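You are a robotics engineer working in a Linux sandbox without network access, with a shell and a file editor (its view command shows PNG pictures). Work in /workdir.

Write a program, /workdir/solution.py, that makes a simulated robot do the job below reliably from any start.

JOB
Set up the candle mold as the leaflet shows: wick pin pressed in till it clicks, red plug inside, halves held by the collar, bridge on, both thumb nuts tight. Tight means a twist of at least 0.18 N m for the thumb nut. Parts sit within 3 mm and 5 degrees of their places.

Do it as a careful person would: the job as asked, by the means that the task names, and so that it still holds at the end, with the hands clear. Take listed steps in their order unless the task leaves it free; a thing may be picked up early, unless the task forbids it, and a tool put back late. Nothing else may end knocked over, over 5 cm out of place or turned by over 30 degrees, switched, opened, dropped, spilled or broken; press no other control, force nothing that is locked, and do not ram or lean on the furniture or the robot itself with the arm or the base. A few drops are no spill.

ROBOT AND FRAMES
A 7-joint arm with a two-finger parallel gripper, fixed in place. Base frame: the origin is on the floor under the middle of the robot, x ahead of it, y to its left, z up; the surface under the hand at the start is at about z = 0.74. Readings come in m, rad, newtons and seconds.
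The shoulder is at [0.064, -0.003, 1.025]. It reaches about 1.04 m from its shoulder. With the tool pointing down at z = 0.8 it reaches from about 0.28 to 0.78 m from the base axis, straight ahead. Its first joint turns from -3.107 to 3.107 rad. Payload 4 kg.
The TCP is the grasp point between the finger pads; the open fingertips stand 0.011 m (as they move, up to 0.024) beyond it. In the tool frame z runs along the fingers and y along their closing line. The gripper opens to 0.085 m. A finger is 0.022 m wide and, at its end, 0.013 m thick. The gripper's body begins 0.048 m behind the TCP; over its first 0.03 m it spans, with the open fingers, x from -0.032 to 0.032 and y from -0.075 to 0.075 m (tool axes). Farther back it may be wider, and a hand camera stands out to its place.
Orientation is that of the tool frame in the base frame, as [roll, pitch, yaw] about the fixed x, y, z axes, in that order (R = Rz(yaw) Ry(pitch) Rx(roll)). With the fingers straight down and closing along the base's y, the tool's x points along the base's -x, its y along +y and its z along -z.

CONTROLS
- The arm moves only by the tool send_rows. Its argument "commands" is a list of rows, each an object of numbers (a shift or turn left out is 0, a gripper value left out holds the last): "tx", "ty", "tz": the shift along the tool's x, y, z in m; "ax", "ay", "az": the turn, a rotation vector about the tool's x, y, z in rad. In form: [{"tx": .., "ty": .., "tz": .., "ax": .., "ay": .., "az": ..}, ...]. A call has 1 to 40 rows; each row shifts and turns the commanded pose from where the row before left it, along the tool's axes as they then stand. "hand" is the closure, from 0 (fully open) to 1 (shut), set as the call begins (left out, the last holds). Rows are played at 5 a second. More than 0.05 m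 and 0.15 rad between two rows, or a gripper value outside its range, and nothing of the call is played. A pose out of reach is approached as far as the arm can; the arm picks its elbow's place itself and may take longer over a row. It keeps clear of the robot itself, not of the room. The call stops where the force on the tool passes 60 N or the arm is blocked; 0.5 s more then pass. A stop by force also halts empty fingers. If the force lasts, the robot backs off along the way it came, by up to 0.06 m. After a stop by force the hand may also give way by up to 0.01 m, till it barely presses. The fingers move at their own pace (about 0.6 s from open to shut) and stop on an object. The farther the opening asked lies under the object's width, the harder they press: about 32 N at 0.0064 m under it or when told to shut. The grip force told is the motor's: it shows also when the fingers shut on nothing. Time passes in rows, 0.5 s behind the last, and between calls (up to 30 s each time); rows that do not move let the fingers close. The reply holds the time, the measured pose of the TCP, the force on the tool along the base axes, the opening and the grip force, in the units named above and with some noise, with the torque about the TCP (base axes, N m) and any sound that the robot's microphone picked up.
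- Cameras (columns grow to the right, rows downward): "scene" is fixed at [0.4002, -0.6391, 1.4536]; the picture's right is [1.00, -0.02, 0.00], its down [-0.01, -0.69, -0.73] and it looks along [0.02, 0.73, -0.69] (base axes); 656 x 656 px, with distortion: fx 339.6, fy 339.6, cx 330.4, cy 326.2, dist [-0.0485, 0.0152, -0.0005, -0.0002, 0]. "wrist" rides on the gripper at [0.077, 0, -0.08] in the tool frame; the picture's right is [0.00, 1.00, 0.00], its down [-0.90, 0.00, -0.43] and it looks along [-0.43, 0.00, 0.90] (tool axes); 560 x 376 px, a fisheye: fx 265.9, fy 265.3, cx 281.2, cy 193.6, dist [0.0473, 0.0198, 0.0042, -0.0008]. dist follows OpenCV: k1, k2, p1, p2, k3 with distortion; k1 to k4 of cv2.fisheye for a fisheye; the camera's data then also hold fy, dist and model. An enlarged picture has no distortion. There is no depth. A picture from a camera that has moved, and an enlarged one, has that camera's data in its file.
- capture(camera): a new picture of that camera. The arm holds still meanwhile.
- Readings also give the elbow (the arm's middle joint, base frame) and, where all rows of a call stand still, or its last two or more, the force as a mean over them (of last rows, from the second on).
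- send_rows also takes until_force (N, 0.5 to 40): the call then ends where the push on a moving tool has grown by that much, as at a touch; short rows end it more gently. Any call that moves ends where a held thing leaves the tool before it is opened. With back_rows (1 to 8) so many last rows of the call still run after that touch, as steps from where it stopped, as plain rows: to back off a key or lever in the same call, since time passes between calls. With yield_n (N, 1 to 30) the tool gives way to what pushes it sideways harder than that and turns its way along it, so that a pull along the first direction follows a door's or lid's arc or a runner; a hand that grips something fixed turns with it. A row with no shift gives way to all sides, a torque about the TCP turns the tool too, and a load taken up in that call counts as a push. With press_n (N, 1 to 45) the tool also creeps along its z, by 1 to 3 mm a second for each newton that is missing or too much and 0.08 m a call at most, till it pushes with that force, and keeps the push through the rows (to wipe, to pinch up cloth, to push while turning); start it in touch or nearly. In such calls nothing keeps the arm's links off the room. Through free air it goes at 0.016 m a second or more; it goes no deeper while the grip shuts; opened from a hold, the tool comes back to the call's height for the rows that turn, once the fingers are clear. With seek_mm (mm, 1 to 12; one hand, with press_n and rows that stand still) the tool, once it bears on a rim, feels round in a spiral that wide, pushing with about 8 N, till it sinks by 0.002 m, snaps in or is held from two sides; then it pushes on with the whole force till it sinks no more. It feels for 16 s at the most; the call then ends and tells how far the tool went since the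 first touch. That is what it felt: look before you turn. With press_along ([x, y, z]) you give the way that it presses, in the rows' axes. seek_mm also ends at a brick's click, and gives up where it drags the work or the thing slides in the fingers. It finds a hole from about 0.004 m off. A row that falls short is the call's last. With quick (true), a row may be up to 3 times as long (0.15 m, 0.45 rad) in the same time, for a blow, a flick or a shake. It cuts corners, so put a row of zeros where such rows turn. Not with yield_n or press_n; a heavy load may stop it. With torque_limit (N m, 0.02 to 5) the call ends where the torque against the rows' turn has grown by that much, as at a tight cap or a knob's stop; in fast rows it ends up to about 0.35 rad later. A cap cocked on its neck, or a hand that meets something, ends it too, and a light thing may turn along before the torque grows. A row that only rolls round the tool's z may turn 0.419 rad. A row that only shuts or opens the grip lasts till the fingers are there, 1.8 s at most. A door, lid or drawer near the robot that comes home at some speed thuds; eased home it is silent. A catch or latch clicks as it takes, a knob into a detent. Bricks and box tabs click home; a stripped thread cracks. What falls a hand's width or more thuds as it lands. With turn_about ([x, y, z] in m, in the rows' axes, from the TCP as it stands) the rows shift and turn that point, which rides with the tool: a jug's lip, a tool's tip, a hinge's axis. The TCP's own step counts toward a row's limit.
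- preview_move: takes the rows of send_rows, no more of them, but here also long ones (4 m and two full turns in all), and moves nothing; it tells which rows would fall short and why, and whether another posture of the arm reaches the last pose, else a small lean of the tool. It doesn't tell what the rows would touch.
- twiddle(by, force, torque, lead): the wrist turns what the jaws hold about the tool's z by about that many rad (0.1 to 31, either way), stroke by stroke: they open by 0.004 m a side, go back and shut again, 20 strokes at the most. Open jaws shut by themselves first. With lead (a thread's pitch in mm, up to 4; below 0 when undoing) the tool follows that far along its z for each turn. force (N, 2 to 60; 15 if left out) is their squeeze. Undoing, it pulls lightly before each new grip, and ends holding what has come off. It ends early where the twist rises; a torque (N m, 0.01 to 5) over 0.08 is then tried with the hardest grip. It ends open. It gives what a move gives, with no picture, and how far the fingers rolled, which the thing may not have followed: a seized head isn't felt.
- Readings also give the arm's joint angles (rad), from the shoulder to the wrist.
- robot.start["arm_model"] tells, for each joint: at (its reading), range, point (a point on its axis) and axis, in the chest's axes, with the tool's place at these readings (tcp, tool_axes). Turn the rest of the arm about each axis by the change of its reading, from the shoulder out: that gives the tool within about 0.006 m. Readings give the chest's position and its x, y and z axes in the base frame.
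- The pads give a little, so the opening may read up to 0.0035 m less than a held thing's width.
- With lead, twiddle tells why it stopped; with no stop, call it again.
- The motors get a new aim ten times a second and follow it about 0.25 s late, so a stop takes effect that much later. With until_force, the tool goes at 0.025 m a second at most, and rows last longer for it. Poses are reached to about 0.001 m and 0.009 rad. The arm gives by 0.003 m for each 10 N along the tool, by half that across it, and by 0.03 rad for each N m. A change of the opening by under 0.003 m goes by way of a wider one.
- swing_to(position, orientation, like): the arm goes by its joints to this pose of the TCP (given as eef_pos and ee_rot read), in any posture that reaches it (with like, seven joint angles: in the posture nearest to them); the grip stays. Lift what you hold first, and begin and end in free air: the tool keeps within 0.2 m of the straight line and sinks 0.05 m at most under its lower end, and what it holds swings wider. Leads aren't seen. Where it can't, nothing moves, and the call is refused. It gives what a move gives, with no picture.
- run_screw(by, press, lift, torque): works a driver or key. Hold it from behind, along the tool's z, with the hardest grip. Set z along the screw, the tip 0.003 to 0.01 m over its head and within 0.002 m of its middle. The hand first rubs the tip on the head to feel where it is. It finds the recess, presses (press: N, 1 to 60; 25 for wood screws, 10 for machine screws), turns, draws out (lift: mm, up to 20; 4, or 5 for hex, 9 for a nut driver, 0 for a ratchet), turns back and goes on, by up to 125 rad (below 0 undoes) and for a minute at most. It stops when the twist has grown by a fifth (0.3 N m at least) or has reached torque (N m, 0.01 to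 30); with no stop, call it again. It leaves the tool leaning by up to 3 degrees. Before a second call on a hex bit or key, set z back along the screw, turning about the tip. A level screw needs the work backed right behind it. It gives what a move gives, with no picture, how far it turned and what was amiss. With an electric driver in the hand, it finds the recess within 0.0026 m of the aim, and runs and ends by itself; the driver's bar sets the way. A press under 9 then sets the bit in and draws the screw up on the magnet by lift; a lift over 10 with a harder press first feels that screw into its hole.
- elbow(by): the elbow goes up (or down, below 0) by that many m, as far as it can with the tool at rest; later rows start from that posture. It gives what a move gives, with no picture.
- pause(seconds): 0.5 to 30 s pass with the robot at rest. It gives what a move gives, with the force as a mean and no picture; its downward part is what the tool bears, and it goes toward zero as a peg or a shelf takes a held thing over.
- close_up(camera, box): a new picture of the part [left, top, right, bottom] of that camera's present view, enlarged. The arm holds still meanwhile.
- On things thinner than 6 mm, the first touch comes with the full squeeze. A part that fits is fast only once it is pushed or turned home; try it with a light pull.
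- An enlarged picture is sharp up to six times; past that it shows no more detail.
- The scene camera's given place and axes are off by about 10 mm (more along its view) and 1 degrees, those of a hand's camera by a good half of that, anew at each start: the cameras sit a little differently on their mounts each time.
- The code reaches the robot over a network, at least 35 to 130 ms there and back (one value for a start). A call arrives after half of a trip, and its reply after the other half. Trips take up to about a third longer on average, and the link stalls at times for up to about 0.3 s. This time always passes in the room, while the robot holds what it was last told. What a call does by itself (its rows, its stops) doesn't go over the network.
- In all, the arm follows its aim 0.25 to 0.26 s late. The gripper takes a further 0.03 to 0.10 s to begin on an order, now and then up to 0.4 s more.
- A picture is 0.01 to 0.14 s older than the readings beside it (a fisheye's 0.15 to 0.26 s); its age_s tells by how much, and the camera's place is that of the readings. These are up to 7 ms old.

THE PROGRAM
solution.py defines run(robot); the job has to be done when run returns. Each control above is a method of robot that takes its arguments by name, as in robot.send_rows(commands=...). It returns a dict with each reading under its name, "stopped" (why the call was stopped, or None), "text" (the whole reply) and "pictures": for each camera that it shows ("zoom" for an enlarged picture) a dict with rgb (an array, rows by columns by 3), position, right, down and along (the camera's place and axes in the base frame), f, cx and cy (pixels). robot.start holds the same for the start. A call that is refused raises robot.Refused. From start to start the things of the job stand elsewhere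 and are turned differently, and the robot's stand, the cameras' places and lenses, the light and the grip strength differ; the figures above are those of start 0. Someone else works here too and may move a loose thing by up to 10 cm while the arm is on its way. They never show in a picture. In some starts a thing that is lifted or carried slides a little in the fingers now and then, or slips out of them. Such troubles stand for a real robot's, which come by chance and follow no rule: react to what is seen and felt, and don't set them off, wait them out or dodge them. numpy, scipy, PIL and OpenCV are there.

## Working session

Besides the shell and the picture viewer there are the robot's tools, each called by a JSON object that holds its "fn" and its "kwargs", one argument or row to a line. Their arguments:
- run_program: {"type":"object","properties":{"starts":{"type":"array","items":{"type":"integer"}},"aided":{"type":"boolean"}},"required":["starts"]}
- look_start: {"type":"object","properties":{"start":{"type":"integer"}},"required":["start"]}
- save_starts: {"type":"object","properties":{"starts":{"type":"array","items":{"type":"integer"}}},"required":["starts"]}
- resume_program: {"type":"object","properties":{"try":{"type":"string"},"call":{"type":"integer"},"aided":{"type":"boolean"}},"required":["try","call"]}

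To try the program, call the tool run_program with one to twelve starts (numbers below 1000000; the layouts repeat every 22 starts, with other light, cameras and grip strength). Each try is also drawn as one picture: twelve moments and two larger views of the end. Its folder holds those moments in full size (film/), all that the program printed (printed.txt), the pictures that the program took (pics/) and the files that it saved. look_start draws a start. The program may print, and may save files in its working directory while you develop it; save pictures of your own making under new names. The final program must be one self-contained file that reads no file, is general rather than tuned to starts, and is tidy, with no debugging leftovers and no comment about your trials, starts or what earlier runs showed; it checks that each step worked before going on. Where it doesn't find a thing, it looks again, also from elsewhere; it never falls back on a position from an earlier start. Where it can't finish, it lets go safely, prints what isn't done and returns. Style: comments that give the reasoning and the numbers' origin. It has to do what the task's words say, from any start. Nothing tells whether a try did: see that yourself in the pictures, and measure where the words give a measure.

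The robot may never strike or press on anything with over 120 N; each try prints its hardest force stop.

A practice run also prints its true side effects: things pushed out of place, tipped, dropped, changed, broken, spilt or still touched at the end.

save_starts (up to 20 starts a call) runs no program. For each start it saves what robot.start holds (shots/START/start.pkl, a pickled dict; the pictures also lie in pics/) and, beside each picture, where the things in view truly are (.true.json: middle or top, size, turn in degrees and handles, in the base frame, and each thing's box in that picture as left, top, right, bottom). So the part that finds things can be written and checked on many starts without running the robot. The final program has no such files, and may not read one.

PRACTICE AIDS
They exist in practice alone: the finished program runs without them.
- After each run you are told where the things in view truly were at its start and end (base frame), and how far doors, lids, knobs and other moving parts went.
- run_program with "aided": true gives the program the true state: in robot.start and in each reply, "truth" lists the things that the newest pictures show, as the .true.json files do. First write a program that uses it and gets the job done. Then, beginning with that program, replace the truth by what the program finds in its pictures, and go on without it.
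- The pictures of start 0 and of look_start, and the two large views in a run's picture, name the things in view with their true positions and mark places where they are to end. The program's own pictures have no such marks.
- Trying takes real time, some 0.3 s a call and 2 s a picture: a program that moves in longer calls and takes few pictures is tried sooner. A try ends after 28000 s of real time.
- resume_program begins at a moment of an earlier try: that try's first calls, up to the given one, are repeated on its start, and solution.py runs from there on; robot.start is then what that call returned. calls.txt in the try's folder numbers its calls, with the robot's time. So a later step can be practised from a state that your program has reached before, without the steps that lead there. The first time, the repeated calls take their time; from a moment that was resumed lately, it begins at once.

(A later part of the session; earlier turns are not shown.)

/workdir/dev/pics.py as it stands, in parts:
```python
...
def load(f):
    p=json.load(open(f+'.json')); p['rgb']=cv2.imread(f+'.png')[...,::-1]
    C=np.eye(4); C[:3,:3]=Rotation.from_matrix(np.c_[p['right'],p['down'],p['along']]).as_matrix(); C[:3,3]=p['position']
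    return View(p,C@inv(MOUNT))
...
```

```bash
cd /workdir/dev; cat p4_eyes.py; cat scen.py; cat build.sh; cat nt.sh; cat hem.py
```

```text
# ---------------------------------------------------------------- looking

CELL = 0.0015       # of the maps: about a pixel of a wide picture from 0.33 m
FOUND = 0.45        # a part scores 0.55 to 0.9; beads, drawings and other parts mostly below 0.4
EVEN = 0.4          # a likeness that speaks neither for a part nor against it


def plane(middle, half):
    """A grid of points (x, y) that reaches `half` to either side of the middle."""
    return np.dstack(np.meshgrid(*[np.arange(m - h, m + h, CELL) for m, h in zip(middle, half)]))


def ramp(x, low, high):
    return np.clip((x - low) / (high - low), 0, 1)


def paint(canvas, pixels, kind, value):
    """Paints the silhouette of a part whose corners lie at these pixels."""
    pixels, first = np.rint(np.clip(pixels, -2000, 2000) * 16).astype(np.int32), 0
    for piece in kind.pieces:
        cv2.fillConvexPoly(canvas, cv2.convexHull(pixels[first:first + len(piece)]), value, shift=4)
        first += len(piece)
    return canvas


class Eyes:
    """The hand's camera, and what its pictures tell."""

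    def __init__(self, arm):
        self.arm, self.mount = arm, MOUNT
        self.wood = self.blue = None        # the table's tone; how much bluer the foot's plate is
        self.lens = self.wide()

    def wide(self):
        return View(self.arm.robot.capture(camera="wrist")["pictures"]["wrist"], self.arm.tool)

    def zoom(self, point, size):
        """An enlarged picture of about that size round a point; six times is the sharpest."""
        seen = apply(inv(self.arm.tool @ self.mount), point)
        frame = np.array(self.lens.rgb.shape[1::-1])
        half = np.clip(self.lens.focal[0] * size / norm(seen) / 2, frame[0] / 12, frame[1] / 2 - 1)
        middle = np.clip(self.lens.project(seen), half, frame - half)
        reply = self.arm.robot.close_up(
            camera="wrist", box=[int(edge) for edge in (*(middle - half), *(middle + half))])
        return View(reply["pictures"]["zoom"], self.arm.tool)

    def pixels(self, view, points):
        return view.project(apply(inv(view.tool @ self.mount), points)).astype(np.float32)

    # ---- by edges: where exactly a part is

    def measure(self, views, outline, guess, spread, reach, pivot=0.0):
        """The pose near a guess at which an outline fits, and the share of it that does.

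        The spread is that of the shifts and turns along the guess's axes, about a point `pivot`
        up its z. Edges are first looked for within `reach`.
        """
        def moved(x):
            return guess @ pose(pivot * Z + x[:3], x[3:]) @ pose(-pivot * Z)

        x, share = fit(views, outline, lambda x, view: inv(view.tool @ self.mount) @ moved(x),
                       spread, np.geomspace(reach, 0.0007, 4))
        return moved(x), share

    def calibrate(self, views, foot):
        """Finds the camera's place on the hand, and its colours, from views round the foot."""
        spread = [0.02, 0.02, 0.003, 0.1] + [0.008] * 3 + [0.012] * 3
        self.mount = MOUNT
        for outline, reaches in ((Foot.plate, (0.025, 0.012, 0.005, 0.002)),
                                 (Foot.outline, (0.002, 0.0012, 0.0008, 0.0006))):
            x, share = fit(views, outline, lambda x, view: inv(
                view.tool @ self.mount @ pose(x[4:7], x[7:])) @ foot @ pose(x[:3], x[3] * Z),
                spread, reaches)
            foot, self.mount = foot @ pose(x[:3], x[3] * Z), self.mount @ pose(x[4:7], x[7:])

        def tone(points):
            return np.log(10 + np.median(np.vstack([
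                cv2.remap(view.rgb, self.pixels(view, apply(foot, points))[None], None,
                          cv2.INTER_LINEAR, borderMode=cv2.BORDER_REPLICATE)[0] for view in views]), 0))

        self.wood = tone(1.4 * Foot.marks[:, :3] - PLATE * Z)
        self.blue = (tone(0.8 * Foot.marks[:, :3]) - self.wood) @ np.float32(BLUE)
        return foot, share

    # ---- by wide pictures: what stands where

    def chart(self, views, images, grid, z):
        """From 0 to 1, how well the images of wide pictures agree on each point of a plane at z.

        What lies above or below the plane falls elsewhere in each picture and fades.
        """
        total, count = np.zeros((2, *grid.shape[:2]), np.float32)
        points = np.dstack([grid, np.full(grid.shape[:2], z)])
        for view, image in zip(views, images):
            pixel = self.pixels(view, points)
            u, v = pixel[..., 0], pixel[..., 1]
            # The open fingers fill the picture from row 235 down, but for the gap between them.
            clear = (abs(u - 280) < 276) & (v > 3) & (v < np.where(abs(u - 280) < 60, 315, 235))
            total += clear * cv2.remap(image, pixel, None, cv2.INTER_LINEAR)
            count += clear
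        return (total / (count + 0.1))**2

    def coloured(self, views, grid, z, colour):
        """The chart of a colour, as a ratio to the table's: that takes out the light and cast."""
        images = []
        for view in views:
            tone = np.log(view.rgb + 10)
            tone -= np.median(tone[:240, 140:420], axis=(0, 1))
            tone = tone @ np.float32(colour) if any(colour) else 1.5 * norm(np.diff(tone), axis=2)
            images.append(ramp(tone, 0, 0.4))
        return self.chart(views, images, grid, z)

    def search(self, views, kind, grid, z, count):
        """Up to `count` poses at height z where a kind's marks have their colour inside alone."""
        marks = kind.marks
        layers, layer_of = np.unique(marks[:, [2, 6, 7, 8]], axis=0, return_inverse=True)
        pad = int(norm(marks[:, :2], axis=1).max() / CELL) + 6
        maps = [np.pad(self.coloured(views, grid, z + up, colour), pad) for up, *colour in layers]
        at, inward = marks[:, 0] + 1j * marks[:, 1], 1j * (marks[:, 3] + 1j * marks[:, 4])
        # Each of the four sides has to show in each colour, so their scores are multiplied.
        quarter = np.rint(np.angle(inward) * 2 / np.pi) % 4
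        group_of = np.unique(np.c_[quarter, marks[:, 6:]], axis=0, return_inverse=True)[1]
        rows, columns = grid.shape[:2]
        scores = []
        for yaw in kind.turns:
            sums = np.zeros((group_of.max() + 1, rows, columns), np.float32)
            for depth, tally in ((0.0018, np.add), (-0.005, np.subtract)):
                probes = (at + depth * inward) * np.exp(1j * yaw) / CELL
                for probe, group, layer in zip(probes, group_of.ravel(), layer_of.ravel()):
                    r, c = round(probe.imag) + pad, round(probe.real) + pad
                    tally(sums[group], maps[layer][r:r + rows, c:c + columns], out=sums[group])
            sums /= np.bincount(group_of.ravel())[:, None, None]
            scores.append(np.exp(np.log(np.maximum(sums, 0.02)).mean(0)))
        best, turn, found = np.max(scores, 0), np.argmax(scores, 0), []
        while len(found) < count and best.max() > FOUND:
            cell = np.unravel_index(best.argmax(), best.shape)
            note("search", kind.name, best.max(), grid[cell])  # dev
            found.append(pose((*grid[cell], z), kind.turns[turn[cell]] * Z))
            best[norm(grid - grid[cell], axis=2) < 0.025] = 0
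        return found

    def clutter(self, views, grid, table):
        """The tops of whatever isn't coloured like the table and is wider than a spot of paint."""
        solid = (self.coloured(views, grid, table + 0.015, ANY) > 0.25).astype(np.uint8)
        solid = cv2.morphologyEx(solid, cv2.MORPH_OPEN, np.ones((9, 9), np.uint8))
        cells = grid[::4, ::4][solid[::4, ::4] > 0]
        return np.c_[cells, np.full(len(cells), table + 0.03)]

    # ---- by colour and silhouette: a part that has fallen and lies any way up

    def likeness(self, view, kind, known, hidden):
        """From 0 to 1, how much each pixel looks like the part; `hidden` on the known things."""
        r, g, b = np.moveaxis(np.log(view.rgb + 10) - self.wood, 2, 0)
        if kind.colour == RED:
            image = ramp(r - g, 0.1, 0.6)
        elif kind.colour == YELLOW:     # where it mirrors a lamp, it washes out to nearly white
            image = np.maximum(ramp(2 * g - r - b, 0.05, 0.45),
                               0.6 * ramp(view.rgb[..., 1], 225, 245) * (2 * g > r + b))
        else:                           # grey lies between the table's brown and the plate's blue
            grey = (b - r) / self.blue
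            image = np.minimum(ramp(grey, 0.05, 0.3), ramp(grey, 0.95, 0.7)) * (
                ramp(g, -0.9, -0.5) if kind.colour == WHITE else ramp(g, -0.2, -0.5))
        mask = np.zeros(image.shape, np.uint8)
        for thing in known:
            paint(mask, self.pixels(view, apply(thing.pose, thing.kind.corners)), thing.kind, 1)
        return np.where(cv2.dilate(mask, None, iterations=2), hidden, image).astype(np.float32)

    def glow(self, views, kind, known, grid, heights):
        """Charts of a part's colour off the known things, blurred so as to peak at its middle."""
        images = [self.likeness(view, kind, known, 0) for view in views]
        if kind is Pin:     # 4 pixels wide: drop what is wider, and widen it so the views overlap
            images = [cv2.dilate(cv2.morphologyEx(image, cv2.MORPH_TOPHAT, np.ones((7, 7))), None)
                      for image in images]
        return np.array([cv2.GaussianBlur(self.chart(views, images, grid, z), (0, 0),
                                          kind.size / 6 / CELL) for z in heights])

    def novel(self, views, kind, known, first_look, spot):
        """The likeness in enlarged pictures of a spot on the table. It is just under even on the
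        known things and on what had that colour from the first, as the leaflet and the beads may."""
        wides, things = first_look
        grid = plane(spot, (0.15, 0.15))
        before = self.chart(wides, [self.likeness(wide, kind, things, 0) for wide in wides], grid, spot[2])
        cells, images = np.float32(list(product((80, 120), repeat=2))), []
        for view in views:
            pixels = self.pixels(view, np.c_[grid[0, 0] + CELL * cells, np.full(4, spot[2])])
            old = cv2.warpPerspective(before, cv2.getPerspectiveTransform(cells, pixels),
                                      view.rgb.shape[1::-1]) > 0.25
            image = self.likeness(view, kind, known, EVEN - 0.05)
            images.append(np.minimum(image, EVEN - 0.05, out=image, where=old))
        return images

    def locate(self, views, images, kind, near, floor):
        """The pose near a point at which the part's silhouette best covers its likeness in all views.

        Also tells by how much the inside of the silhouette is more like the part than its fringe.
        """
        centre = (kind.corners.min(0) + kind.corners.max(0)) / 2
        corners = kind.corners - centre
        # Turns are counted by how far they move the corners, so one step suits all six numbers.
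        lever = np.maximum(np.sqrt((corners**2).mean(0).sum() - (corners**2).mean(0)), 0.005)
        cameras = [inv(view.tool @ self.mount) for view in views]
        sizes = [apply(camera, near)[2] / view.focal[0] for view, camera in zip(views, cameras)]
        area = ConvexHull(corners).area / 4         # the mean silhouette of a convex body

        def moved(x, T):
            return T @ pose(x[:3], x[3:] / lever)

        def laid(T, up):
            """T, turned the shortest way till its direction `up` points upward, and let down."""
            T = placed(upending(T[:3, :3] @ up) @ T, T[:3, 3])
            points = apply(T, corners)
            return pose((floor(points) - points[:, 2]).max() * Z) @ T

        def silhouettes(points, shapes, shrink):
            return [paint(np.zeros(shape, np.float32),
                          (view.project(apply(camera, points)) + 0.5) / shrink - 0.5, kind, 1)
                    for view, camera, shape in zip(views, cameras, shapes)]

        def loss(x, T, maps, shrink, step):
            # It can't sink into the table or the plate, and it more likely rests on them than not.
            points = apply(moved(x, T), corners)
            gap = (points[:, 2] - floor(points)).min()
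            cover = sum(map(np.vdot, silhouettes(points, [m.shape for m in maps], shrink), maps))
            return 30 * max(-gap - 0.0005, 0) + 4 * step * ramp(gap, 0.0005, 0.005) - cover

        # From 120 orientations in coarse pictures to the best few in ever finer ones; poses that
        # look much alike are tried against each other. Blur would drown a thin part in its
        # background, so that counts for less in the coarse pictures.
        turns = Rotation.create_group("I").as_rotvec()
        poses = [pose(near, turn) @ pose(turn=0.35 * side * X) for turn in turns for side in (0, 1)]
        eighths = [k * np.pi / 4 * axis for k in range(1, 8) for axis in (X, Y)] + [np.pi * Z]
        for shrink, step, trials, keep, twins in (
                (9, 0.016, 30, 16, []), (7, 0.012, 120, 8, []), (5, 0.005, 150, 4, eighths),
                (3, 0.003, 200, 3, []), (2, 0.001, 200, 1, [np.pi * X]), (1, 0.0006, 200, 1, [])):
            maps = []
            for image, size in zip(images, sizes):
                gain = np.maximum(image - EVEN, (image - EVEN) * min(0.003 / step, 1))
                gain = cv2.resize(gain, None, None, 1 / shrink, 1 / shrink, cv2.INTER_AREA)
                gain = cv2.GaussianBlur(gain, (0, 0), max(0.3, step / 4 / size / shrink))
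                maps.append(gain * np.float32((size * shrink)**2 / area / len(views) / (1 - EVEN)))
            options = dict(maxfev=trials, xatol=step / 20, fatol=1e-3,
                           initial_simplex=step * np.eye(7, 6, -1))
            fits = [(minimize(loss, np.zeros(6), (T, maps, shrink, step), "Nelder-Mead",
                              options=options), T) for T in poses]
            fits.sort(key=lambda each: each[0].fun)
            poses = [moved(result.x, T) for result, T in fits[:keep]]
            poses += [poses[0] @ pose(turn=turn) for turn in twins]
            if twins:
                poses += [laid(poses[0], up) for up in (X, Y, Z, -X, -Y, -Z)]
        self.margin = round(float(-fits[0][0].fun), 2)  # dev
        points, contrast = apply(poses[0], corners), []
        for inside, image, size in zip(silhouettes(points, [m.shape for m in maps], 1), images, sizes):
            fringe = cv2.dilate(inside, None, iterations=int(0.005 / size)) - inside
            contrast.append(np.vdot(inside / (inside.sum() + 1) - fringe / (fringe.sum() + 1), image))
        if kind is Pin:
            ends = [poses[0], poses[0] @ pose(turn=np.pi * X)]
            self.margin = [self.taper(views, images, T) for T in ends]  # dev
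            poses = sorted(ends, key=lambda T: -self.taper(views, images, T))
        return poses[0] @ pose(-centre), np.mean(contrast)

    def taper(self, views, images, middle):
        """Over how long a stretch the pin thins out at the end that its middle's z points to."""
        across = np.cross(Z, middle[:3, 2])
        probes = np.array([apply(middle, (Pin.height / 2 + z) * Z)
                           + np.linspace(-0.006, 0.006, 49)[:, None] * across / norm(across)
                           for z in np.linspace(-0.011, 0.004, 31)])
        tapers = []
        for view, image in zip(views, images):
            widths = (cv2.remap(image, self.pixels(view, probes), None, cv2.INTER_LINEAR) > EVEN).sum(1)
            widths = np.minimum(widths / (widths[:6].mean() + 1), 1)
            tapers.append(((widths > 0.1) & (widths < 0.75)).sum())
        return np.median(tapers)
def _scenario(rng):
    names=[k.name for k in (Pin,Plug,Half,Collar,Bridge,Nut)]
    for k in rng.choice(6,4,p=np.array([1.2,1,2,1.3,1.3,2])/8.8):
        ph=[('check_foot',0),('check_foot',1),('present',2),('present',3),('bring',0),('set_down',0),('set_down',1)][rng.choice(7,p=[.35,.27,.15,.06,.05,.06,.06])]
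        _INJ.append([names[k],*ph,round(rng.uniform(.4,1),2)])
    note('inject',str(_INJ))
#!/bin/bash
cd /workdir/dev
if [ "$1" = final ]; then cat p1_base.py p2_fit.py p3_parts.py p4_eyes.py p5_job.py | grep -v '# dev$' > ../solution.py
else cat p1_base.py p2_fit.py p3_parts.py p4_eyes.py p5_job.py devlog.py scen.py > ../solution.py; fi
python3 -c "exec(open('../solution.py').read())" && wc -l ../solution.py
#!/bin/bash
# nt.sh folder from to [exclude]
sed -e 's/np.float64//g; s/array//g; s/Grip(at=/(/; s/across=//; s/, bonus=[-0-9.]*//; s/mold //; s/thumb //; s/wick //; s/red //' -e 's/\([0-9]\.[0-9][0-9][0-9]\)[0-9]*/\1/g; s/  */ /g' /workdir/runs/$1/notes.txt | awk -v a=$2 -v b=$3 '{if(match($0,/\[[0-9]+ t=/)) n=substr($0,RSTART+1,RLENGTH-4)+0; if(n>=a&&n<=b) print}' | grep -v -E "${4:-search|views|] step|spot}" | cut -c1-175
# best room for a part lying on / beside the plate
src=open('mock.py').read(); exec(src[:src.index('for n in map(int')])
import lay,time
TR=next(t for t in map(lay.layout,range(22)) if any(x['name']=='mold foot' for x in t)); r=Fake(); job=Job(r); job.take_stock(STEPS[0]); job.clutter=np.zeros((0,3))
def table(kind,up,foot,xs,ys):
    job.foot=pose((*foot,job.table+PLATE)); job.done={}
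    for st in STEPS:
        if st.kind is kind: break
        job.done[st.name]=st
    tops=job.tops(job.built()); low=tops[tops[:,2]<job.table+PLATE+kind.height]; low=low[low[:,2]>job.table+PLATE+.001]
    for y in ys:
        row=[]
        for x in xs:
            th=Thing(kind,upending(np.array(up,float))); c=th.middle(); at=np.array([foot[0]+x,foot[1]+y,0])
            th.pose=pose((at[0]-c[0],at[1]-c[1],job.floor(at[None])[0]-th.cloud()[:,2].min()))@th.pose
            if apart(th.cloud(),low).min()<.001 or (job.floor(th.cloud())>job.floor(at[None])[0]).any(): row.append('    .'); continue
            job.loose=[th]; p=max(job.plans(th,kind.grips,kind.grips+kind.catches,TILTS),key=lambda p:p.merit)
            row.append('%5.0f'%(p.merit*1e3))
        print('%4.0f'%(y*1e3),*row,flush=True)
TILTS=np.arange(-3,6)/5
if __name__=='__main__':
    t0=time.time(); xs=[-.066,-.046,-.036,-.026,.026,.036,.046,.066]; print('    ',*['%5.0f'%(x*1e3) for x in xs])
    table(Nut,Z,(.64,.12),xs,[0,-.025,-.035,-.05,-.066]); print(time.time()-t0)
```

```bash
cd /workdir; cat runs/032_start109/printed.txt | tail -30; dev/nt.sh 032_start109 0 9999 | grep -n -E "setback|inject|traces|drop|take" | tail -50
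```

```text
put the plug on: the red plug slipped out of the fingers
put the plug on: no red plug is to be seen
put the plug on: no red plug is to be seen
put the plug on: no red plug is to be seen
put the plug on: no red plug is to be seen
put the plug on: no red plug is to be seen
put the plug on: the arm didn't get there
put the plug on: the arm didn't get there
Not done: put the plug on; stand the first half; stand the second half; slide the collar on; lay the bridge on; start the first nut; tighten the first nut; start the second nut; tighten the second nut; try the first nut again
1:[0 t=0] inject [['plug', 'check_foot', 1, 0.71], ['collar', 'check_foot', 0, 0.7], ['collar', 'check_foot', 0, 0.71], ['collar', 'check_foot', 0, 0.7]]
3:[31 t=57] take pin 0.006 [0.71 0.36 0.75] tilt -0.500 ((0, 0, 0.091), ([0., 1., 0.]), width=0.005) None
15:[82 t=158] take plug 0.008 [0.5 0.18 0.74] tilt 0.000 ((0, 0, 0.015), ([0., 1., 0.]), width=0.037) None
20: ## drop ['plug', 'check_foot', -1, 0.71] at [0.63 0.08 0.91]
21:[100 t=184] setback put the plug on the plug slipped out of the fingers
25:[130 t=233] traces plug 0.027 [0.34 0.05]
27:[142 t=281] traces plug 0.000 [0.35 0.01]
29:[154 t=330] traces plug 0.000 [0.35 0.08]
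31:[166 t=381] traces plug 0.000 [0.38 0.04]
33:[178 t=431] traces plug 0.000 [ 0.74 -0.26]
36:[188 t=459] setback put the plug on no plug is to be seen
40:[217 t=523] traces plug 0.050 [0.34 0.05]
42:[230 t=573] traces plug 0.001 [0.38 0.04]
44:[242 t=622] traces plug 0.001 [0.36 0.08]
46:[254 t=666] traces plug 0.001 [0.35 0.02]
48:[266 t=710] traces plug 0.001 [ 0.74 -0.3 ]
50:[276 t=737] setback put the plug on no plug is to be seen
54:[305 t=804] traces plug 0.066 [0.34 0.05]
56:[318 t=851] traces plug 0.004 [0.38 0.06]
58:[330 t=900] traces plug 0.002 [0.36 0.02]
60:[343 t=951] traces plug 0.002 [0.35 0.08]
62:[355 t=1000] traces plug 0.001 [ 0.73 -0.31]
64:[366 t=1030] setback put the plug on no plug is to be seen
68:[395 t=1093] traces plug 0.031 [0.34 0.05]
70:[407 t=1140] traces plug 0.001 [0.35 0.08]
72:[419 t=1186] traces plug 0.001 [0.35 0.01]
74:[432 t=1234] traces plug 0.001 [0.37 0.06]
76:[444 t=1280] traces plug 0.000 [ 0.58 -0.38]
78:[454 t=1308] setback put the plug on no plug is to be seen
82:[483 t=1367] traces plug 0.049 [0.34 0.05]
84:[496 t=1414] traces plug 0.001 [ 0.74 -0.3 ]
86:[506 t=1441] traces plug 0.001 [0.38 0.06]
88:[518 t=1502] traces plug 0.001 [0.36 0.02]
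90:[530 t=1549] traces plug 0.001 [0.35 0.08]
92:[542 t=1597] setback put the plug on no plug is to be seen
96:[561 t=1624] setback put the plug on the arm didn't get there
100:[580 t=1650] setback put the plug on the arm didn't get there
```

```bash
cd /workdir; for s in 108 111 113 115; do echo == $s; dev/nt.sh 032_start$s 0 9999 | grep -E "setback|inject|drop|take" | cut -c1-150| tail -32; done; cat dev/devlog.py
```

```text
== 108
 ## drop ['half', 'check_foot', -1, 0.79] at [0.55 0.41 0.91]
[249 t=456] setback stand the second half the half slipped out of the fingers
[289 t=532] take half 0.002 [0.52 0.4 0.74] tilt -0.600 ((0.003, 0, 0.064), ([0., 1., 0.]), width=0.045) [0. 0. 1.]
[299 t=578] setback stand the second half the half slipped out of the fingers
[339 t=656] take half 0.002 [0.52 0.39 0.74] tilt -0.600 ((0.003, 0, 0.064), ([0., 1., 0.]), width=0.045) [0. 0. 1.]
[352 t=721] take half 0.011 [0.43 0.39 0.74] tilt 0.000 ((0.011, 0, 0.064), ([0., 1., 0.]), width=0.045) None
 ## drop ['half', 'bring', -1, 0.78] at [0.64 0.3 0.94]
[373 t=750] setback stand the second half the half slipped out of the fingers
[412 t=820] take half -0.003 [0.52 0.28 0.74] tilt -0.600 ((0.003, 0, 0.064), ([0., 1., 0.]), width=0.045) [0. 0. 1.]
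[422 t=870] setback stand the second half the half slipped out of the fingers
[459 t=945] take half -0.011 [0.56 0.04 0.77] tilt -0.600 ((0.002, 0, 0.03), ([-0., -1., -0.]), width=0.061) [-1. 0. -0.]
[480 t=1022] take half -0.002 [0.41 0.16 0.76] tilt 1.000 ((0.003, 0, 0.064), ([0., 1., 0.]), width=0.045) [0. 0. 1.]
[493 t=1081] take half 0.010 [0.46 0.15 0.74] tilt 0.000 ((0.011, 0, 0.064), ([0., 1., 0.]), width=0.045) None
[544 t=1145] take collar 0.008 [0.6 0.13 0.74] tilt 0.000 ((0, 0, 0.013), ([0., 1., 0.]), width=0.058) None
[589 t=1213] take bridge 0.008 [0.71 0.13 0.74] tilt 0.000 ((0, 0, 0.011), ([0., 1., 0.]), width=0.02) None
[659 t=1399] take nut 0.008 [0.53 0.03 0.74] tilt 0.000 ((0, 0, 0.013), ([0., 1., 0.]), width=0.027) None
 ## drop ['nut', 'check_foot', -1, 0.99] at [0.61 0.29 0.9 ]
[680 t=1446] setback start the first nut the nut slipped out of the fingers
[725 t=1553] take nut -0.042 [0.61 0.29 0.77] tilt -0.600 ((0, 0, 0.013), ([0., 1., 0.]), width=0.027) [ 1. -0. -0.]
[727 t=1579] setback start the first nut something is in the way
[772 t=1683] take nut -0.043 [0.61 0.29 0.77] tilt -0.600 ((0, 0, 0.013), ([0., 1., 0.]), width=0.027) [ 1. 0. -0.]
[774 t=1708] setback start the first nut something is in the way
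[822 t=1815] take nut -0.043 [0.61 0.29 0.77] tilt -0.600 ((0, 0, 0.013), ([0., 1., 0.]), width=0.027) [ 1. 0. -0.]
[824 t=1839] setback start the first nut something is in the way
[871 t=1948] take nut -0.043 [0.61 0.29 0.77] tilt -0.600 ((0, 0, 0.013), ([0., 1., 0.]), width=0.027) [ 1. -0. -0.]
[873 t=1973] setback start the first nut something is in the way
[919 t=2076] take nut -0.042 [0.61 0.29 0.77] tilt -0.600 ((0, 0, 0.013), ([0., 1., 0.]), width=0.027) [ 1. 0. -0.]
[921 t=2098] setback start the first nut something is in the way
[967 t=2199] take nut -0.042 [0.61 0.29 0.77] tilt -0.600 ((0, 0, 0.013), ([0., 1., 0.]), width=0.027) [ 1. -0. -0.]
[969 t=2223] setback start the first nut something is in the way
[1015 t=2327] take nut -0.043 [0.61 0.29 0.77] tilt -0.600 ((0, 0, 0.013), ([0., 1., 0.]), width=0.027) [ 1. 0. -0.]
[1017 t=2353] setback start the first nut something is in the way
== 111
[289 t=579] take half 0.011 [0.46 0.54 0.74] tilt 0.000 ((0.011, 0, 0.064), ([0., 1., 0.]), width=0.045) None
 ## drop ['half', 'check_foot', -1, 0.63] at [0.6 0.35 0.95]
[304 t=600] setback stand the second half the half slipped out of the fingers
[345 t=672] take half -0.034 [0.56 0.34 0.76] tilt -0.600 ((0.004, (-0.003), 0.064), ([-0.3 , -0.96, -0. ]), width=0.044) [0. 0. 1.]
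[354 t=718] setback stand the second half something is in the way
[397 t=794] take half -0.037 [0.56 0.34 0.76] tilt 1.000 ((0.004, (-0.003), 0.064), ([0.3 , 0.96, 0. ]), width=0.044) [0. 0. 1.]
[401 t=826] setback stand the second half something is in the way
[444 t=898] take half -0.037 [0.56 0.34 0.76] tilt -0.200 ((0.003, 0, 0.064), ([0., 1., 0.]), width=0.045) [-1. -0. 0.]
[468 t=980] take half -0.001 [0.49 0.26 0.76] tilt 1.000 ((0.003, 0, 0.064), ([0., 1., 0.]), width=0.045) [0. 0. 1.]
[482 t=1046] take half 0.011 [0.47 0.31 0.74] tilt 0.000 ((0.011, 0, 0.064), ([0., 1., 0.]), width=0.045) None
[521 t=1098] take collar 0.008 [0.57 0.16 0.74] tilt 0.000 ((0, 0, 0.013), ([0., 1., 0.]), width=0.058) None
 ## drop ['collar', 'check_foot', -1, 0.91] at [0.57 0.15 0.88]
[539 t=1123] setback slide the collar on the collar slipped out of the fingers
[587 t=1199] take collar 0.008 [0.57 0.15 0.74] tilt 0.000 ((0, 0, 0.013), ([0., 1., 0.]), width=0.058) None
[636 t=1295] take bridge 0.007 [0.73 0.05 0.74] tilt 0.000 ((0, 0, 0.011), ([0., 1., 0.]), width=0.02) None
[675 t=1342] take nut 0.008 [0.58 0.06 0.74] tilt 0.000 ((0, 0, 0.013), ([0., 1., 0.]), width=0.027) None
 ## drop ['nut', 'check_foot', -1, 0.91] at [0.61 0.29 0.9 ]
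[693 t=1368] setback start the first nut the nut slipped out of the fingers
[738 t=1466] take nut -0.049 [0.61 0.29 0.77] tilt 1.000 ((0, 0, 0.013), ([0., 1., 0.]), width=0.027) [-1. -0. 0.]
[741 t=1493] setback start the first nut something is in the way
[787 t=1600] take nut -0.041 [0.61 0.3 0.78] tilt -0.400 ((0, 0, 0.013), ([0., 1., 0.]), width=0.027) [ 1. 0. -0.]
[789 t=1625] setback start the first nut something is in the way
[835 t=1728] take nut -0.052 [0.61 0.29 0.78] tilt 0.200 ((0, 0, 0.013), ([0., 1., 0.]), width=0.027) [-0. -0. -1.]
[837 t=1756] setback start the first nut something is in the way
[886 t=1860] take nut -0.050 [0.61 0.29 0.78] tilt -0.200 ((0, 0, 0.013), ([0., 1., 0.]), width=0.027) [-0. -0. -1.]
[888 t=1882] setback start the first nut something is in the way
[937 t=1990] take nut -0.045 [0.61 0.3 0.78] tilt -0.600 ((0, 0, 0.013), ([0., 1., 0.]), width=0.027) [ 1. 0. -0.]
[939 t=2015] setback start the first nut something is in the way
[987 t=2116] take nut -0.040 [0.61 0.3 0.78] tilt -0.400 ((0, 0, 0.013), ([0., 1., 0.]), width=0.027) [ 1. -0. -0.]
[989 t=2139] setback start the first nut something is in the way
[1038 t=2241] take nut -0.042 [0.61 0.3 0.78] tilt -0.400 ((0, 0, 0.013), ([0., 1., 0.]), width=0.027) [ 1. 0. -0.]
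[1040 t=2263] setback start the first nut something is in the way
== 113
[0 t=0] inject [['nut', 'check_foot', 1, 0.63], ['bridge', 'check_foot', 0, 0.65], ['half', 'check_foot', 1, 0.56], ['thumb nut', 'present', 3, 0.8]]
[32 t=61] take pin 0.006 [0.76 0.46 0.75] tilt -0.500 ((0, 0, 0.091), ([0., 1., 0.]), width=0.005) None
[81 t=161] take plug 0.008 [0.55 0.41 0.74] tilt 0.000 ((0, 0, 0.015), ([0., 1., 0.]), width=0.037) None
[110 t=205] take half 0.011 [0.69 0.09 0.74] tilt 0.000 ((0.003, 0, 0.064), ([0., 1., 0.]), width=0.045) None
 ## drop ['half', 'check_foot', -1, 0.56] at [0.69 0.19 0.96]
[130 t=232] setback stand the first half the half slipped out of the fingers
[170 t=305] take half -0.018 [0.73 0.19 0.78] tilt 0.400 ((0.003, 0, 0.064), ([-0., -1., -0.]), width=0.045) [-1. 0. -0.]
[194 t=396] take half -0.002 [0.59 0.38 0.76] tilt 1.000 ((0.003, 0, 0.064), ([0., 1., 0.]), width=0.045) [0. 0. 1.]
[207 t=467] take half 0.011 [0.53 0.42 0.74] tilt 0.000 ((0.003, 0, 0.064), ([0., 1., 0.]), width=0.045) None
[241 t=516] take half 0.007 [0.48 0.28 0.74] tilt 0.000 ((0.011, 0, 0.064), ([-0., -1., -0.]), width=0.045) None
[283 t=577] setback stand the second half the half isn't in its place
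[333 t=693] take half 0.001 [0.69 0.21 0.76] tilt 0.400 ((0.003, 0, 0.064), ([0., 1., 0.]), width=0.045) [0. 0. 1.]
[350 t=745] take half 0.011 [0.54 0.29 0.74] tilt 0.000 ((0.011, 0, 0.064), ([0., 1., 0.]), width=0.045) None
[390 t=793] take collar 0.008 [0.55 0.15 0.74] tilt 0.000 ((0, 0, 0.013), ([0., 1., 0.]), width=0.058) None
[396 t=804] setback slide the collar on the collar isn't where it was
[432 t=849] take half 0.010 [0.54 0.29 0.74] tilt 0.000 ((0.011, 0, 0.064), ([0., 1., 0.]), width=0.045) None
[465 t=908] take collar 0.008 [0.58 0.23 0.74] tilt 0.000 ((0, 0, 0.013), ([0., 1., 0.]), width=0.058) None
[514 t=972] take bridge 0.008 [0.77 0.04 0.74] tilt 0.000 ((0, 0, 0.011), ([0., 1., 0.]), width=0.02) None
 ## drop ['bridge', 'check_foot', -1, 0.65] at [0.77 0.04 0.83]
[530 t=993] setback lay the bridge on the bridge slipped out of the fingers
[572 t=1066] take bridge 0.008 [0.77 0.04 0.74] tilt 0.000 ((0, 0, 0.011), ([0., 1., 0.]), width=0.02) None
[600 t=1119] take nut 0.008 [ 0.64 -0.01 0.74] tilt 0.000 ((0, 0, 0.013), ([0., 1., 0.]), width=0.027) None
 ## drop ['nut', 'check_foot', -1, 0.63] at [0.67 0.14 0.9 ]
[618 t=1145] setback start the first nut the nut slipped out of the fingers
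[663 t=1244] take nut 0.008 [ 0.7 -0.06 0.74] tilt 0.000 ((0, 0, 0.013), ([0., 1., 0.]), width=0.027) None
[718 t=1501] take nut -0.008 [ 0.76 -0.02 0.76] tilt -0.600 ((0, 0, 0.013), ([0., 1., 0.]), width=0.027) [ 1. -0. -0.]
[745 t=1573] take nut -0.002 [ 0.59 -0.03 0.75] tilt -0.600 ((0, 0, 0.013), ([0., 1., 0.]), width=0.027) [0. 0. 1.]
[770 t=1653] take nut 0.008 [ 0.59 -0.02 0.74] tilt 0.000 ((0, 0, 0.013), ([0., 1., 0.]), width=0.027) None
 ## drop ['nut', 'present', -1, 0.8] at [ 0.59 -0.02 0.86]
[784 t=1692] setback start the second nut the nut slipped out of the fingers
[819 t=1749] take nut 0.008 [ 0.59 -0.02 0.74] tilt 0.000 ((0, 0, 0.013), ([0., 1., 0.]), width=0.027) None
== 115
[0 t=0] inject [['nut', 'present', 2, 0.64], ['thumb nut', 'check_foot', 0, 0.95], ['bridge', 'set_down', 0, 0.52], ['half', 'present', 2, 0.56]]
[31 t=54] take pin 0.006 [0.76 0.41 0.74] tilt -0.500 ((0, 0, 0.091), ([0., 1., 0.]), width=0.005) None
[85 t=150] take plug 0.008 [0.57 0.32 0.74] tilt 0.000 ((0, 0, 0.015), ([0., 1., 0.]), width=0.037) None
[117 t=196] take half 0.011 [0.67 0.33 0.74] tilt 0.000 ((0.003, 0, 0.064), ([0., 1., 0.]), width=0.045) None
 ## drop ['half', 'present', -1, 0.56] at [0.69 0.17 0.95]
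[136 t=224] setback stand the first half the half slipped out of the fingers
[175 t=298] take half 0.009 [0.69 0.15 0.77] tilt 0.000 ((0.003, 0, 0.064), ([0., 1., 0.]), width=0.045) None
[215 t=377] take half 0.010 [0.56 0.16 0.74] tilt 0.000 ((0.011, 0, 0.064), ([0., 1., 0.]), width=0.045) None
[249 t=424] take collar 0.008 [0.54 0.07 0.74] tilt 0.000 ((0, 0, 0.013), ([0., 1., 0.]), width=0.058) None
[302 t=496] take bridge 0.008 [ 0.74 -0.04 0.74] tilt 0.000 ((0, 0, 0.011), ([0., 1., 0.]), width=0.02) None
[309 t=506] setback lay the bridge on the bridge isn't where it was
[341 t=555] take bridge 0.008 [ 0.65 -0. 0.74] tilt 0.000 ((0, 0, 0.011), ([0., 1., 0.]), width=0.02) None
[370 t=592] take nut 0.008 [ 0.64 -0.14 0.74] tilt 0.000 ((0, 0, 0.013), ([0., 1., 0.]), width=0.027) None
 ## drop ['nut', 'present', -1, 0.64] at [0.67 0.13 0.91]
[390 t=620] setback start the first nut the nut slipped out of the fingers
[436 t=724] take nut -0.041 [0.66 0.13 0.77] tilt -0.600 ((0, 0, 0.013), ([0., 1., 0.]), width=0.027) [ 1. -0. -0.]
[439 t=754] setback start the first nut something is in the way
[485 t=861] take nut -0.042 [0.66 0.13 0.77] tilt -0.600 ((0, 0, 0.013), ([0., 1., 0.]), width=0.027) [ 1. 0. -0.]
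[487 t=884] setback start the first nut something is in the way
[536 t=993] take nut -0.041 [0.66 0.13 0.77] tilt -0.600 ((0, 0, 0.013), ([0., 1., 0.]), width=0.027) [ 1. 0. -0.]
[539 t=1028] setback start the first nut something is in the way
[584 t=1136] take nut -0.042 [0.66 0.13 0.77] tilt -0.600 ((0, 0, 0.013), ([0., 1., 0.]), width=0.027) [ 1. 0. -0.]
[587 t=1168] setback start the first nut something is in the way
[634 t=1274] take nut -0.042 [0.66 0.13 0.77] tilt -0.600 ((0, 0, 0.013), ([0., 1., 0.]), width=0.027) [ 1. -0. -0.]
[637 t=1306] setback start the first nut something is in the way
[685 t=1409] take nut -0.042 [0.66 0.13 0.77] tilt -0.600 ((0, 0, 0.013), ([0., 1., 0.]), width=0.027) [ 1. -0. -0.]
[688 t=1443] setback start the first nut something is in the way
[734 t=1549] take nut -0.041 [0.66 0.13 0.77] tilt -0.600 ((0, 0, 0.013), ([0., 1., 0.]), width=0.027) [ 1. -0. -0.]
[738 t=1582] setback start the first nut something is in the way


# ---- dev only
import pickle as _pk, time as _tm, traceback as _tb
np.set_printoptions(precision=2, suppress=True, linewidth=200)
_P=None; _INJ=[]
class _Proxy:
    def __init__(s, robot):
        s._r=robot; s.start=robot.start; s.Refused=robot.Refused; s.log=[]; s.t=0; s.f=open('notes.txt','w'); s.truth=[]; s._add('start',{},robot.start)
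    def _add(s,name,kw,r):
        r=dict(r); r['pictures']={k:{**v,'rgb':cv2.imencode('.jpg',v['rgb'],[cv2.IMWRITE_JPEG_QUALITY,97,cv2.IMWRITE_JPEG_SAMPLING_FACTOR,cv2.IMWRITE_JPEG_SAMPLING_FACTOR_444])[1]} for k,v in (r.get('pictures') or {}).items()}
        s.t=r.get('t',s.t); s.log.append((name,kw,r))
        if r['pictures']: s.truth=r.get('truth') or []
    def __getattr__(s,name):
        f=getattr(s._r,name)
        def call(**kw):
            if name=='send_rows' and _INJ and _job.held and len(kw['commands'][0])>1:
                for inj in _INJ:
                    if inj[0]==_job.held.kind.name:
                        if inj[1] in [q.name for q in _tb.extract_stack()]: inj[2]-=1
                        if inj[2]<0:
                            _INJ.remove(inj); k=max(1,int(len(kw['commands'])*inj[3])); k2={**kw,'commands':kw['commands'][:k]}
                            r=f(**k2); s._add(name,k2,r)
                            if r['stopped'] and 'left the tool' in r['stopped']: return r
                            s.f.write('    ## drop %s at %s\n'%(inj,np.round(r['eef_pos'],3)))
                            for k2 in (dict(commands=[{'tx':0.}]*2,hand=closure(r['gripper_width']+.012)),dict(commands=[{'tx':0.}]*4,hand=1.0)):
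                                r=f(**k2); s._add(name,k2,r)
                            return {**r,'stopped':'the held thing left the tool'} if r['gripper_width']<.002 else r
                        break
            r=f(**kw); s._add(name,kw,r)
            L=[l[:170] for l in r['text'].split('\n') if 'out of reach' in l or 'heard' in l or 'rolled' in l]
            if r.get('stopped') and 'changed by as much' not in r['stopped']: L.append('STOP '+r['stopped'][:170])
            if L: s.f.write('    !! [%d t=%.0f] %s\n'%(len(s.log)-1,s.t,L)); s.f.flush()
            return r
        return call
_notes=[]
def note(*a):
    a=list(a); extra=''; n=len(_P.log)-1
    if len(a)>3 and isinstance(a[-3],View):
        v,T,o=a[-3:]; a=a[:-3]; seen=inv(v.tool@_job.eyes.mount)@T
        im=np.clip(v.rgb,0,255).astype(np.uint8)[...,::-1].copy()
        for p in v.project(apply(seen,o(inv(seen)[:3,3])[:,:3])):
            if abs(p).max()<2000: cv2.circle(im,tuple(np.rint(p*16).astype(int)),20,(0,255,0),-1,cv2.LINE_AA,4)
        cv2.imwrite('n%03d_%s.jpg'%(n,a[0]),im)
        _notes.append((n,a,T,v.tool,_job.eyes.mount))
        nm={'red plug':'mold plug','collar':'mold collar','bridge':'wick bridge'}.get(a[1],a[1]) if isinstance(a[1],str) else {'foot':'mold foot','tip':'wick pin'}[a[0]]
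        c={'mold plug':.009*Z,'mold half':.04*Z+.0115*X,'mold collar':.009*Z,'wick bridge':.006*Z,'thumb nut':.008*Z,'wick pin':(.0575-.006*(a[0]=='tip'))*Z,'mold foot':.0435*Z}[nm]
        e=[(apply(T,c)-t['centre'],t.get('tilt')) for t in _P.truth if t['name']==nm]
        if e: e=min(e,key=lambda q:norm(q[0])); extra=' | err %s tilt %.1f/%s'%((e[0]*1e3).round(1),np.degrees(np.arccos(min(T[2,2],1))),e[1])
    _P.f.write('[%d t=%.0f] '%(n,_P.t)+' '.join('%.3f'%x if isinstance(x,(float,np.floating)) else str(x).replace('\n','') for x in a)+extra+'\n'); _P.f.flush()
_run=run; _init=Job.__init__
def _keep(s,robot):
    global _job; _job=s; _init(s,robot)
Job.__init__=_keep
def run(robot):
    global _P; _P=_Proxy(robot)
    _scenario(np.random.default_rng(int(robot.start['pictures']['wrist']['rgb'].astype(np.int64).sum()) if robot.start.get('pictures') else 0))
    try: _run(_P)
    except Exception: _P.f.write(_tb.format_exc()); raise
    finally: _P.f.close(); _pk.dump(_P.log,open('log.pkl','wb')); _pk.dump(_notes,open('notes.pkl','wb'))
```

```bash
cd /workdir; dev/nt.sh 032_start113 236 470 'search|views|spot'
```

```text
[241 t=516] sits half 0.844 [-0.75 0.98 -0.74] [ 0.02 0.03 -0.26] | err [-0.8 -0.4 -1.4] tilt 0.0/0
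[241 t=516] step stand the second half
[241 t=516] take half 0.007 [0.48 0.28 0.74] tilt 0.000 ((0.011, 0, 0.064), ([-0., -1., -0.]), width=0.045) None
[243 t=520] sight half 0.967 [ 0.84 -0.84 0. ] | err [ 0.5 -0.3 -0.2] tilt 0.0/0
[247 t=525] sight half 0.959 [-0.14 -0.02 0. ] | err [ 0.4 -0.3 -0.2] tilt 0.0/0
[251 t=531] shut half 0.046
[252 t=531] hold half 0.713 0.713 [-0.48 -0.07 0. ] [ 0. -0. 0.16] | err [ 0. -0.6 -0.2] tilt 0.0/0
[255 t=537] foot 0.932 [-0.29 0.07 0. ] 0.932 | err [-0.2 -0.1 -0.2] tilt 0.0/0
[258 t=540] hold half 0.787 0.607 [-0.91 0.42 -0.22] [ 0.26 0.6 -0.1 ] | err [-0.2 0.9 -0.6] tilt 0.6/0
[264 t=553] feel half [0. 0. 0.] [0.62 1.35 6.84] [0.8, -0.5, 0.2]
[266 t=554] hold half 0.336 0.303 [-1.37 -0.19 -6.54] [ 1.07 -4.12 -1.1 ] | err [-1.1 5.3 -6.6] tilt 4.4/1
[269 t=558] feel half [0. 0. 0.] [-0.19 0.92 2.15] [-0.1, 0.0, 0.4]
[271 t=559] hold half 0.311 0.270 [-4.29 -1.98 -4.53] [-1.86 1.66 -0.85] | err [ -2.3 8.7 -11.3] tilt 2.5/4
[275 t=564] feel half [-0.87 -0.5 0. ] [-0.77 -0.66 -1.16] [0.3, 0.1, -0.4]
[283 t=577] sits half 0.705 [5.08 1.24 7.88] [-0.05 0.43 2.18] | err [0.5 0.6 0.1] tilt 0.4/0
[283 t=577] setback stand the second half the half isn't in its place
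[286 t=581] foot 0.970 [ 0.12 -0.1 0. ] 0.970 | err [-0. -0.2 -0.2] tilt 0.0/0
[292 t=586] sits half 0.844 [-0.4 0.14 0.24] [-0.02 -0.32 0.81] | err [-0.3 0.1 -0.3] tilt 0.3/0
[297 t=592] sits half 0.754 [5.09 1.17 8.01] [0.25 1.73 2.1 ] | err [0.7 1.4 0. ] tilt 1.7/0
[313 t=612] step stand the second half
[313 t=612] traces half 0.031 [0.69 0.2 ]
[323 t=649] edged half 0.889 0.993 | err [ 0.7 -0. -0.1] tilt 0.4/0
[323 t=649] located half 0.189 -0.010 [0.01 0. 1. ] | err [ 0.7 -0. -0.1] tilt 0.4/0
[333 t=693] edged half 0.834 0.998 | err [ 0.7 -0.1 -0.3] tilt 0.5/0
[333 t=693] located half 0.217 0.000 [0.01 0. 1. ] | err [ 0.7 -0.1 -0.3] tilt 0.5/0
[333 t=693] take half 0.001 [0.69 0.21 0.76] tilt 0.400 ((0.003, 0, 0.064), ([0., 1., 0.]), width=0.045) [0. 0. 1.]
[335 t=712] sight half 0.918 [0.26 0.56 0. ] | err [ 1. 0.2 -0.4] tilt 0.0/0
[339 t=716] sight half 0.910 [-0.46 0.06 0. ] | err [ 0.6 0.3 -0.4] tilt 0.0/0
[344 t=723] shut half 0.046
[350 t=745] take half 0.011 [0.54 0.29 0.74] tilt 0.000 ((0.011, 0, 0.064), ([0., 1., 0.]), width=0.045) None
[352 t=747] sight half 0.820 [0.95 1.55 0. ] | err [ 0.3 0.1 -0.2] tilt 0.0/0
[356 t=752] sight half 0.828 [-0.32 0.11 0. ] | err [ 0. 0.2 -0.2] tilt 0.0/0
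[364 t=762] shut half 0.046
[365 t=762] hold half 0.869 0.869 [ 0.83 -0.77 0. ] [0. 0. 0.8] | err [ 0.1 -0.2 -0.2] tilt 0.0/0
[368 t=766] foot 0.886 [-0.25 0.08 0. ] 0.886 | err [-0.3 -0.1 -0.2] tilt 0.0/0
[371 t=768] hold half 0.951 0.951 [ 0.62 0.11 -0.1 ] [ 0.1 -0.39 -0.04] | err [ 0.3 -0.5 -1.2] tilt 0.7/0
[383 t=786] feel half [0. 0. 0.] [-0.67 -0.5 0.43] [-0.2, -0.6, 2.9]
[390 t=793] sits half 0.885 [-0.77 -0.45 0.08] [-0.23 -0.41 -0.28] | err [ 0. -0.1 -0.5] tilt 0.5/0
[390 t=793] step slide the collar on
[390 t=793] take collar 0.008 [0.55 0.15 0.74] tilt 0.000 ((0, 0, 0.013), ([0., 1., 0.]), width=0.058) None
[392 t=797] sight collar 0.940 [0.16 0.35 0. ] | err [ 0.7 -0.3 -0.2] tilt 0.0/0
[396 t=804] sight collar 0.000 [0. 0. 0.] | err [-29.3 -82.3 -0.2] tilt 0.0/0
[396 t=804] setback slide the collar on the collar isn't where it was
[400 t=809] foot 0.970 [ 0.49 -0.31 0. ] 0.970 | err [ 0.2 -0.4 -0.2] tilt 0.0/0
[406 t=815] sits half 0.189 [-1.09 0.75 1.45] [ 0.32 3.59 -0.29] | err [ 0.3 18.5 0.2] tilt 3.6/0
[411 t=820] sits half 0.869 [-1.21 -1.28 0.25] [-0.41 -0.57 -0.3 ] | err [-0.4 -0.1 -0.3] tilt 0.7/0
[416 t=826] sits collar 0.050 [-0.28 -3.13 9.63] [-0.88 0.05 0. ] | err [105.9 -14.7 73. ] tilt 0.9/0
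[432 t=849] step stand the first half
[432 t=849] take half 0.010 [0.54 0.29 0.74] tilt 0.000 ((0.011, 0, 0.064), ([0., 1., 0.]), width=0.045) None
[434 t=863] sight half 0.918 [ 0.32 -0.89 0. ] | err [-0.2 0.5 -0.2] tilt 0.0/0
[439 t=869] sight half 0.918 [ 0.08 -0.06 0. ] | err [-0.2 0.5 -0.2] tilt 0.0/0
[444 t=876] shut half 0.046
[445 t=876] hold half 0.910 0.910 [ 0.58 0.18 -0. ] [ 0. 0. -0.23] | err [-0. 0. -0.2] tilt 0.0/0
[448 t=880] foot 0.886 [-0.27 0.37 0. ] 0.886 | err [-0.1 -0.1 -0.2] tilt 0.0/0
[450 t=882] hold half 0.893 0.910 [ 0.06 -0.41 -0.02] [-0.31 -0.15 -0.03] | err [-0.1 0.5 -0.1] tilt 0.3/0
[458 t=896] feel half [0. 0. 0.] [-0.01 -0.22 0.22] [-1.5, -1.4, 3.6]
[465 t=908] sits half 0.832 [-0.13 0.09 0.66] [-0.62 -0.35 0.12] | err [0.2 0.6 0.1] tilt 0.7/0
[465 t=908] step slide the collar on
[465 t=908] take collar 0.008 [0.58 0.23 0.74] tilt 0.000 ((0, 0, 0.013), ([0., 1., 0.]), width=0.058) None
[467 t=912] sight collar 0.940 [-0.28 0.14 0. ] | err [ 0.2 -0.3 -0.2] tilt 0.0/0
```

```bash
cd /workdir; dev/nt.sh 032_start109 100 160 'xxxx'; dev/nt.sh 032_start109 540 600 'xxxx'; ls runs/032_start109 | head -40; python3 - <<'E'
import pickle,numpy as np
np.set_printoptions(precision=2,suppress=True)
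L=pickle.load(open('runs/032_start109/log.pkl','rb'))
for i in list(range(128,143))+list(range(553,563)):
    n,kw,r=L[i]; print(i,n,len(kw.get('commands',[])),np.array(r['eef_pos']),np.array(r['ee_rot']),np.array(r['joint angles']),r['stopped'])
E
```

```text
[100 t=184] setback put the plug on the plug slipped out of the fingers
[103 t=187] foot 0.977 [0.4 0.08 0. ] 0.977 | err [ 0.2 -0.3 -0.1] tilt 0.0/0
[108 t=192] sits plug 0.051 [ 0.27 0.2 -8.8 ] [-0.03 0.03 0. ] | err [335.5 80.9 -2.4] tilt 0.0/90
[125 t=213] search half 0.857 [0.77 0.12]
[125 t=213] search half 0.637 [0.71 0.27]
[125 t=213] search collar 0.744 [ 0.62 -0.02]
[125 t=213] search bridge 0.645 [ 0.76 -0.13]
[125 t=213] search nut 0.865 [ 0.54 -0.09]
[125 t=213] search nut 0.689 [ 0.49 -0.01]
[125 t=213] step put the plug on
[130 t=233] tip 0.883 [ -0.04 0.07 104. ] | err [ 0.2 -0.2 -1.1] tilt 0.0/0
[130 t=233] traces plug 0.027 [0.34 0.05]
[138 t=258] views plug [0.34 0.05 0.84]
[138 t=258] located plug 0.969 0.560 [-0.26 0.97 0. ] | err [0.2 0.5 0.9] tilt 89.9/90
[142 t=281] traces plug 0.000 [0.35 0.01]
[150 t=306] views plug [0.35 0.01 0.84]
[150 t=306] located plug 0.967 0.420 [0.66 0.75 0.02] | err [0.2 0.4 0.8] tilt 89.0/90
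[154 t=330] traces plug 0.000 [0.35 0.08]
[542 t=1597] setback put the plug on no plug is to be seen
[545 t=1601] foot 0.977 [0.22 0.38 0. ] 0.977 | err [ 0.1 0.1 -0.1] tilt 0.0/0
[550 t=1606] sits plug 0.044 [ 0.22 0.35 -7.23] [-0.02 -0. -0. ] | err [335.3 81.4 -0.8] tilt 0.0/90
 !! [561 t=1624] ['out of reach, approached as far as the arm can: row 2 (row 2: joint 1 at its end (1 is at the shoulder); short by 0.018 m and 0.017 rad)']
[561 t=1624] setback put the plug on the arm didn't get there
[564 t=1628] foot 0.970 [-0.15 -0.48 0. ] 0.970 | err [-0.1 -0.4 -0.1] tilt 0.0/0
[569 t=1633] sits plug 0.037 [0.19 0.16 3.76] [ 0.18 -0.2 0. ] | err [335.1 80.8 10.2] tilt 0.3/90
 !! [580 t=1650] ['out of reach, approached as far as the arm can: row 2 (row 2: joint 1 at its end (1 is at the shoulder); short by 0.018 m and 0.017 rad)']
[580 t=1650] setback put the plug on the arm didn't get there
calls.txt
film
film.png
log.pkl
n036_sight.jpg
n040_sight.jpg
n052_foot.jpg
n054_hold.jpg
n058_hold.jpg
n071_tip.jpg
n082_tip.jpg
n084_sight.jpg
n088_sight.jpg
n096_hold.jpg
n103_foot.jpg
n108_sits.jpg
n130_tip.jpg
n138_located.jpg
n150_located.jpg
n162_located.jpg
n174_located.jpg
n188_edged.jpg
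n188_located.jpg
n191_foot.jpg
n196_sits.jpg
n217_tip.jpg
n226_located.jpg
n238_located.jpg
n250_located.jpg
n262_located.jpg
n276_located.jpg
n279_foot.jpg
n284_sits.jpg
n305_tip.jpg
n314_located.jpg
n326_located.jpg
n338_located.jpg
n351_located.jpg
n366_located.jpg
n369_foot.jpgTraceback (most recent call last):
  File "<stdin>", line 5, in <module>
KeyError: 'eef_pos'
```

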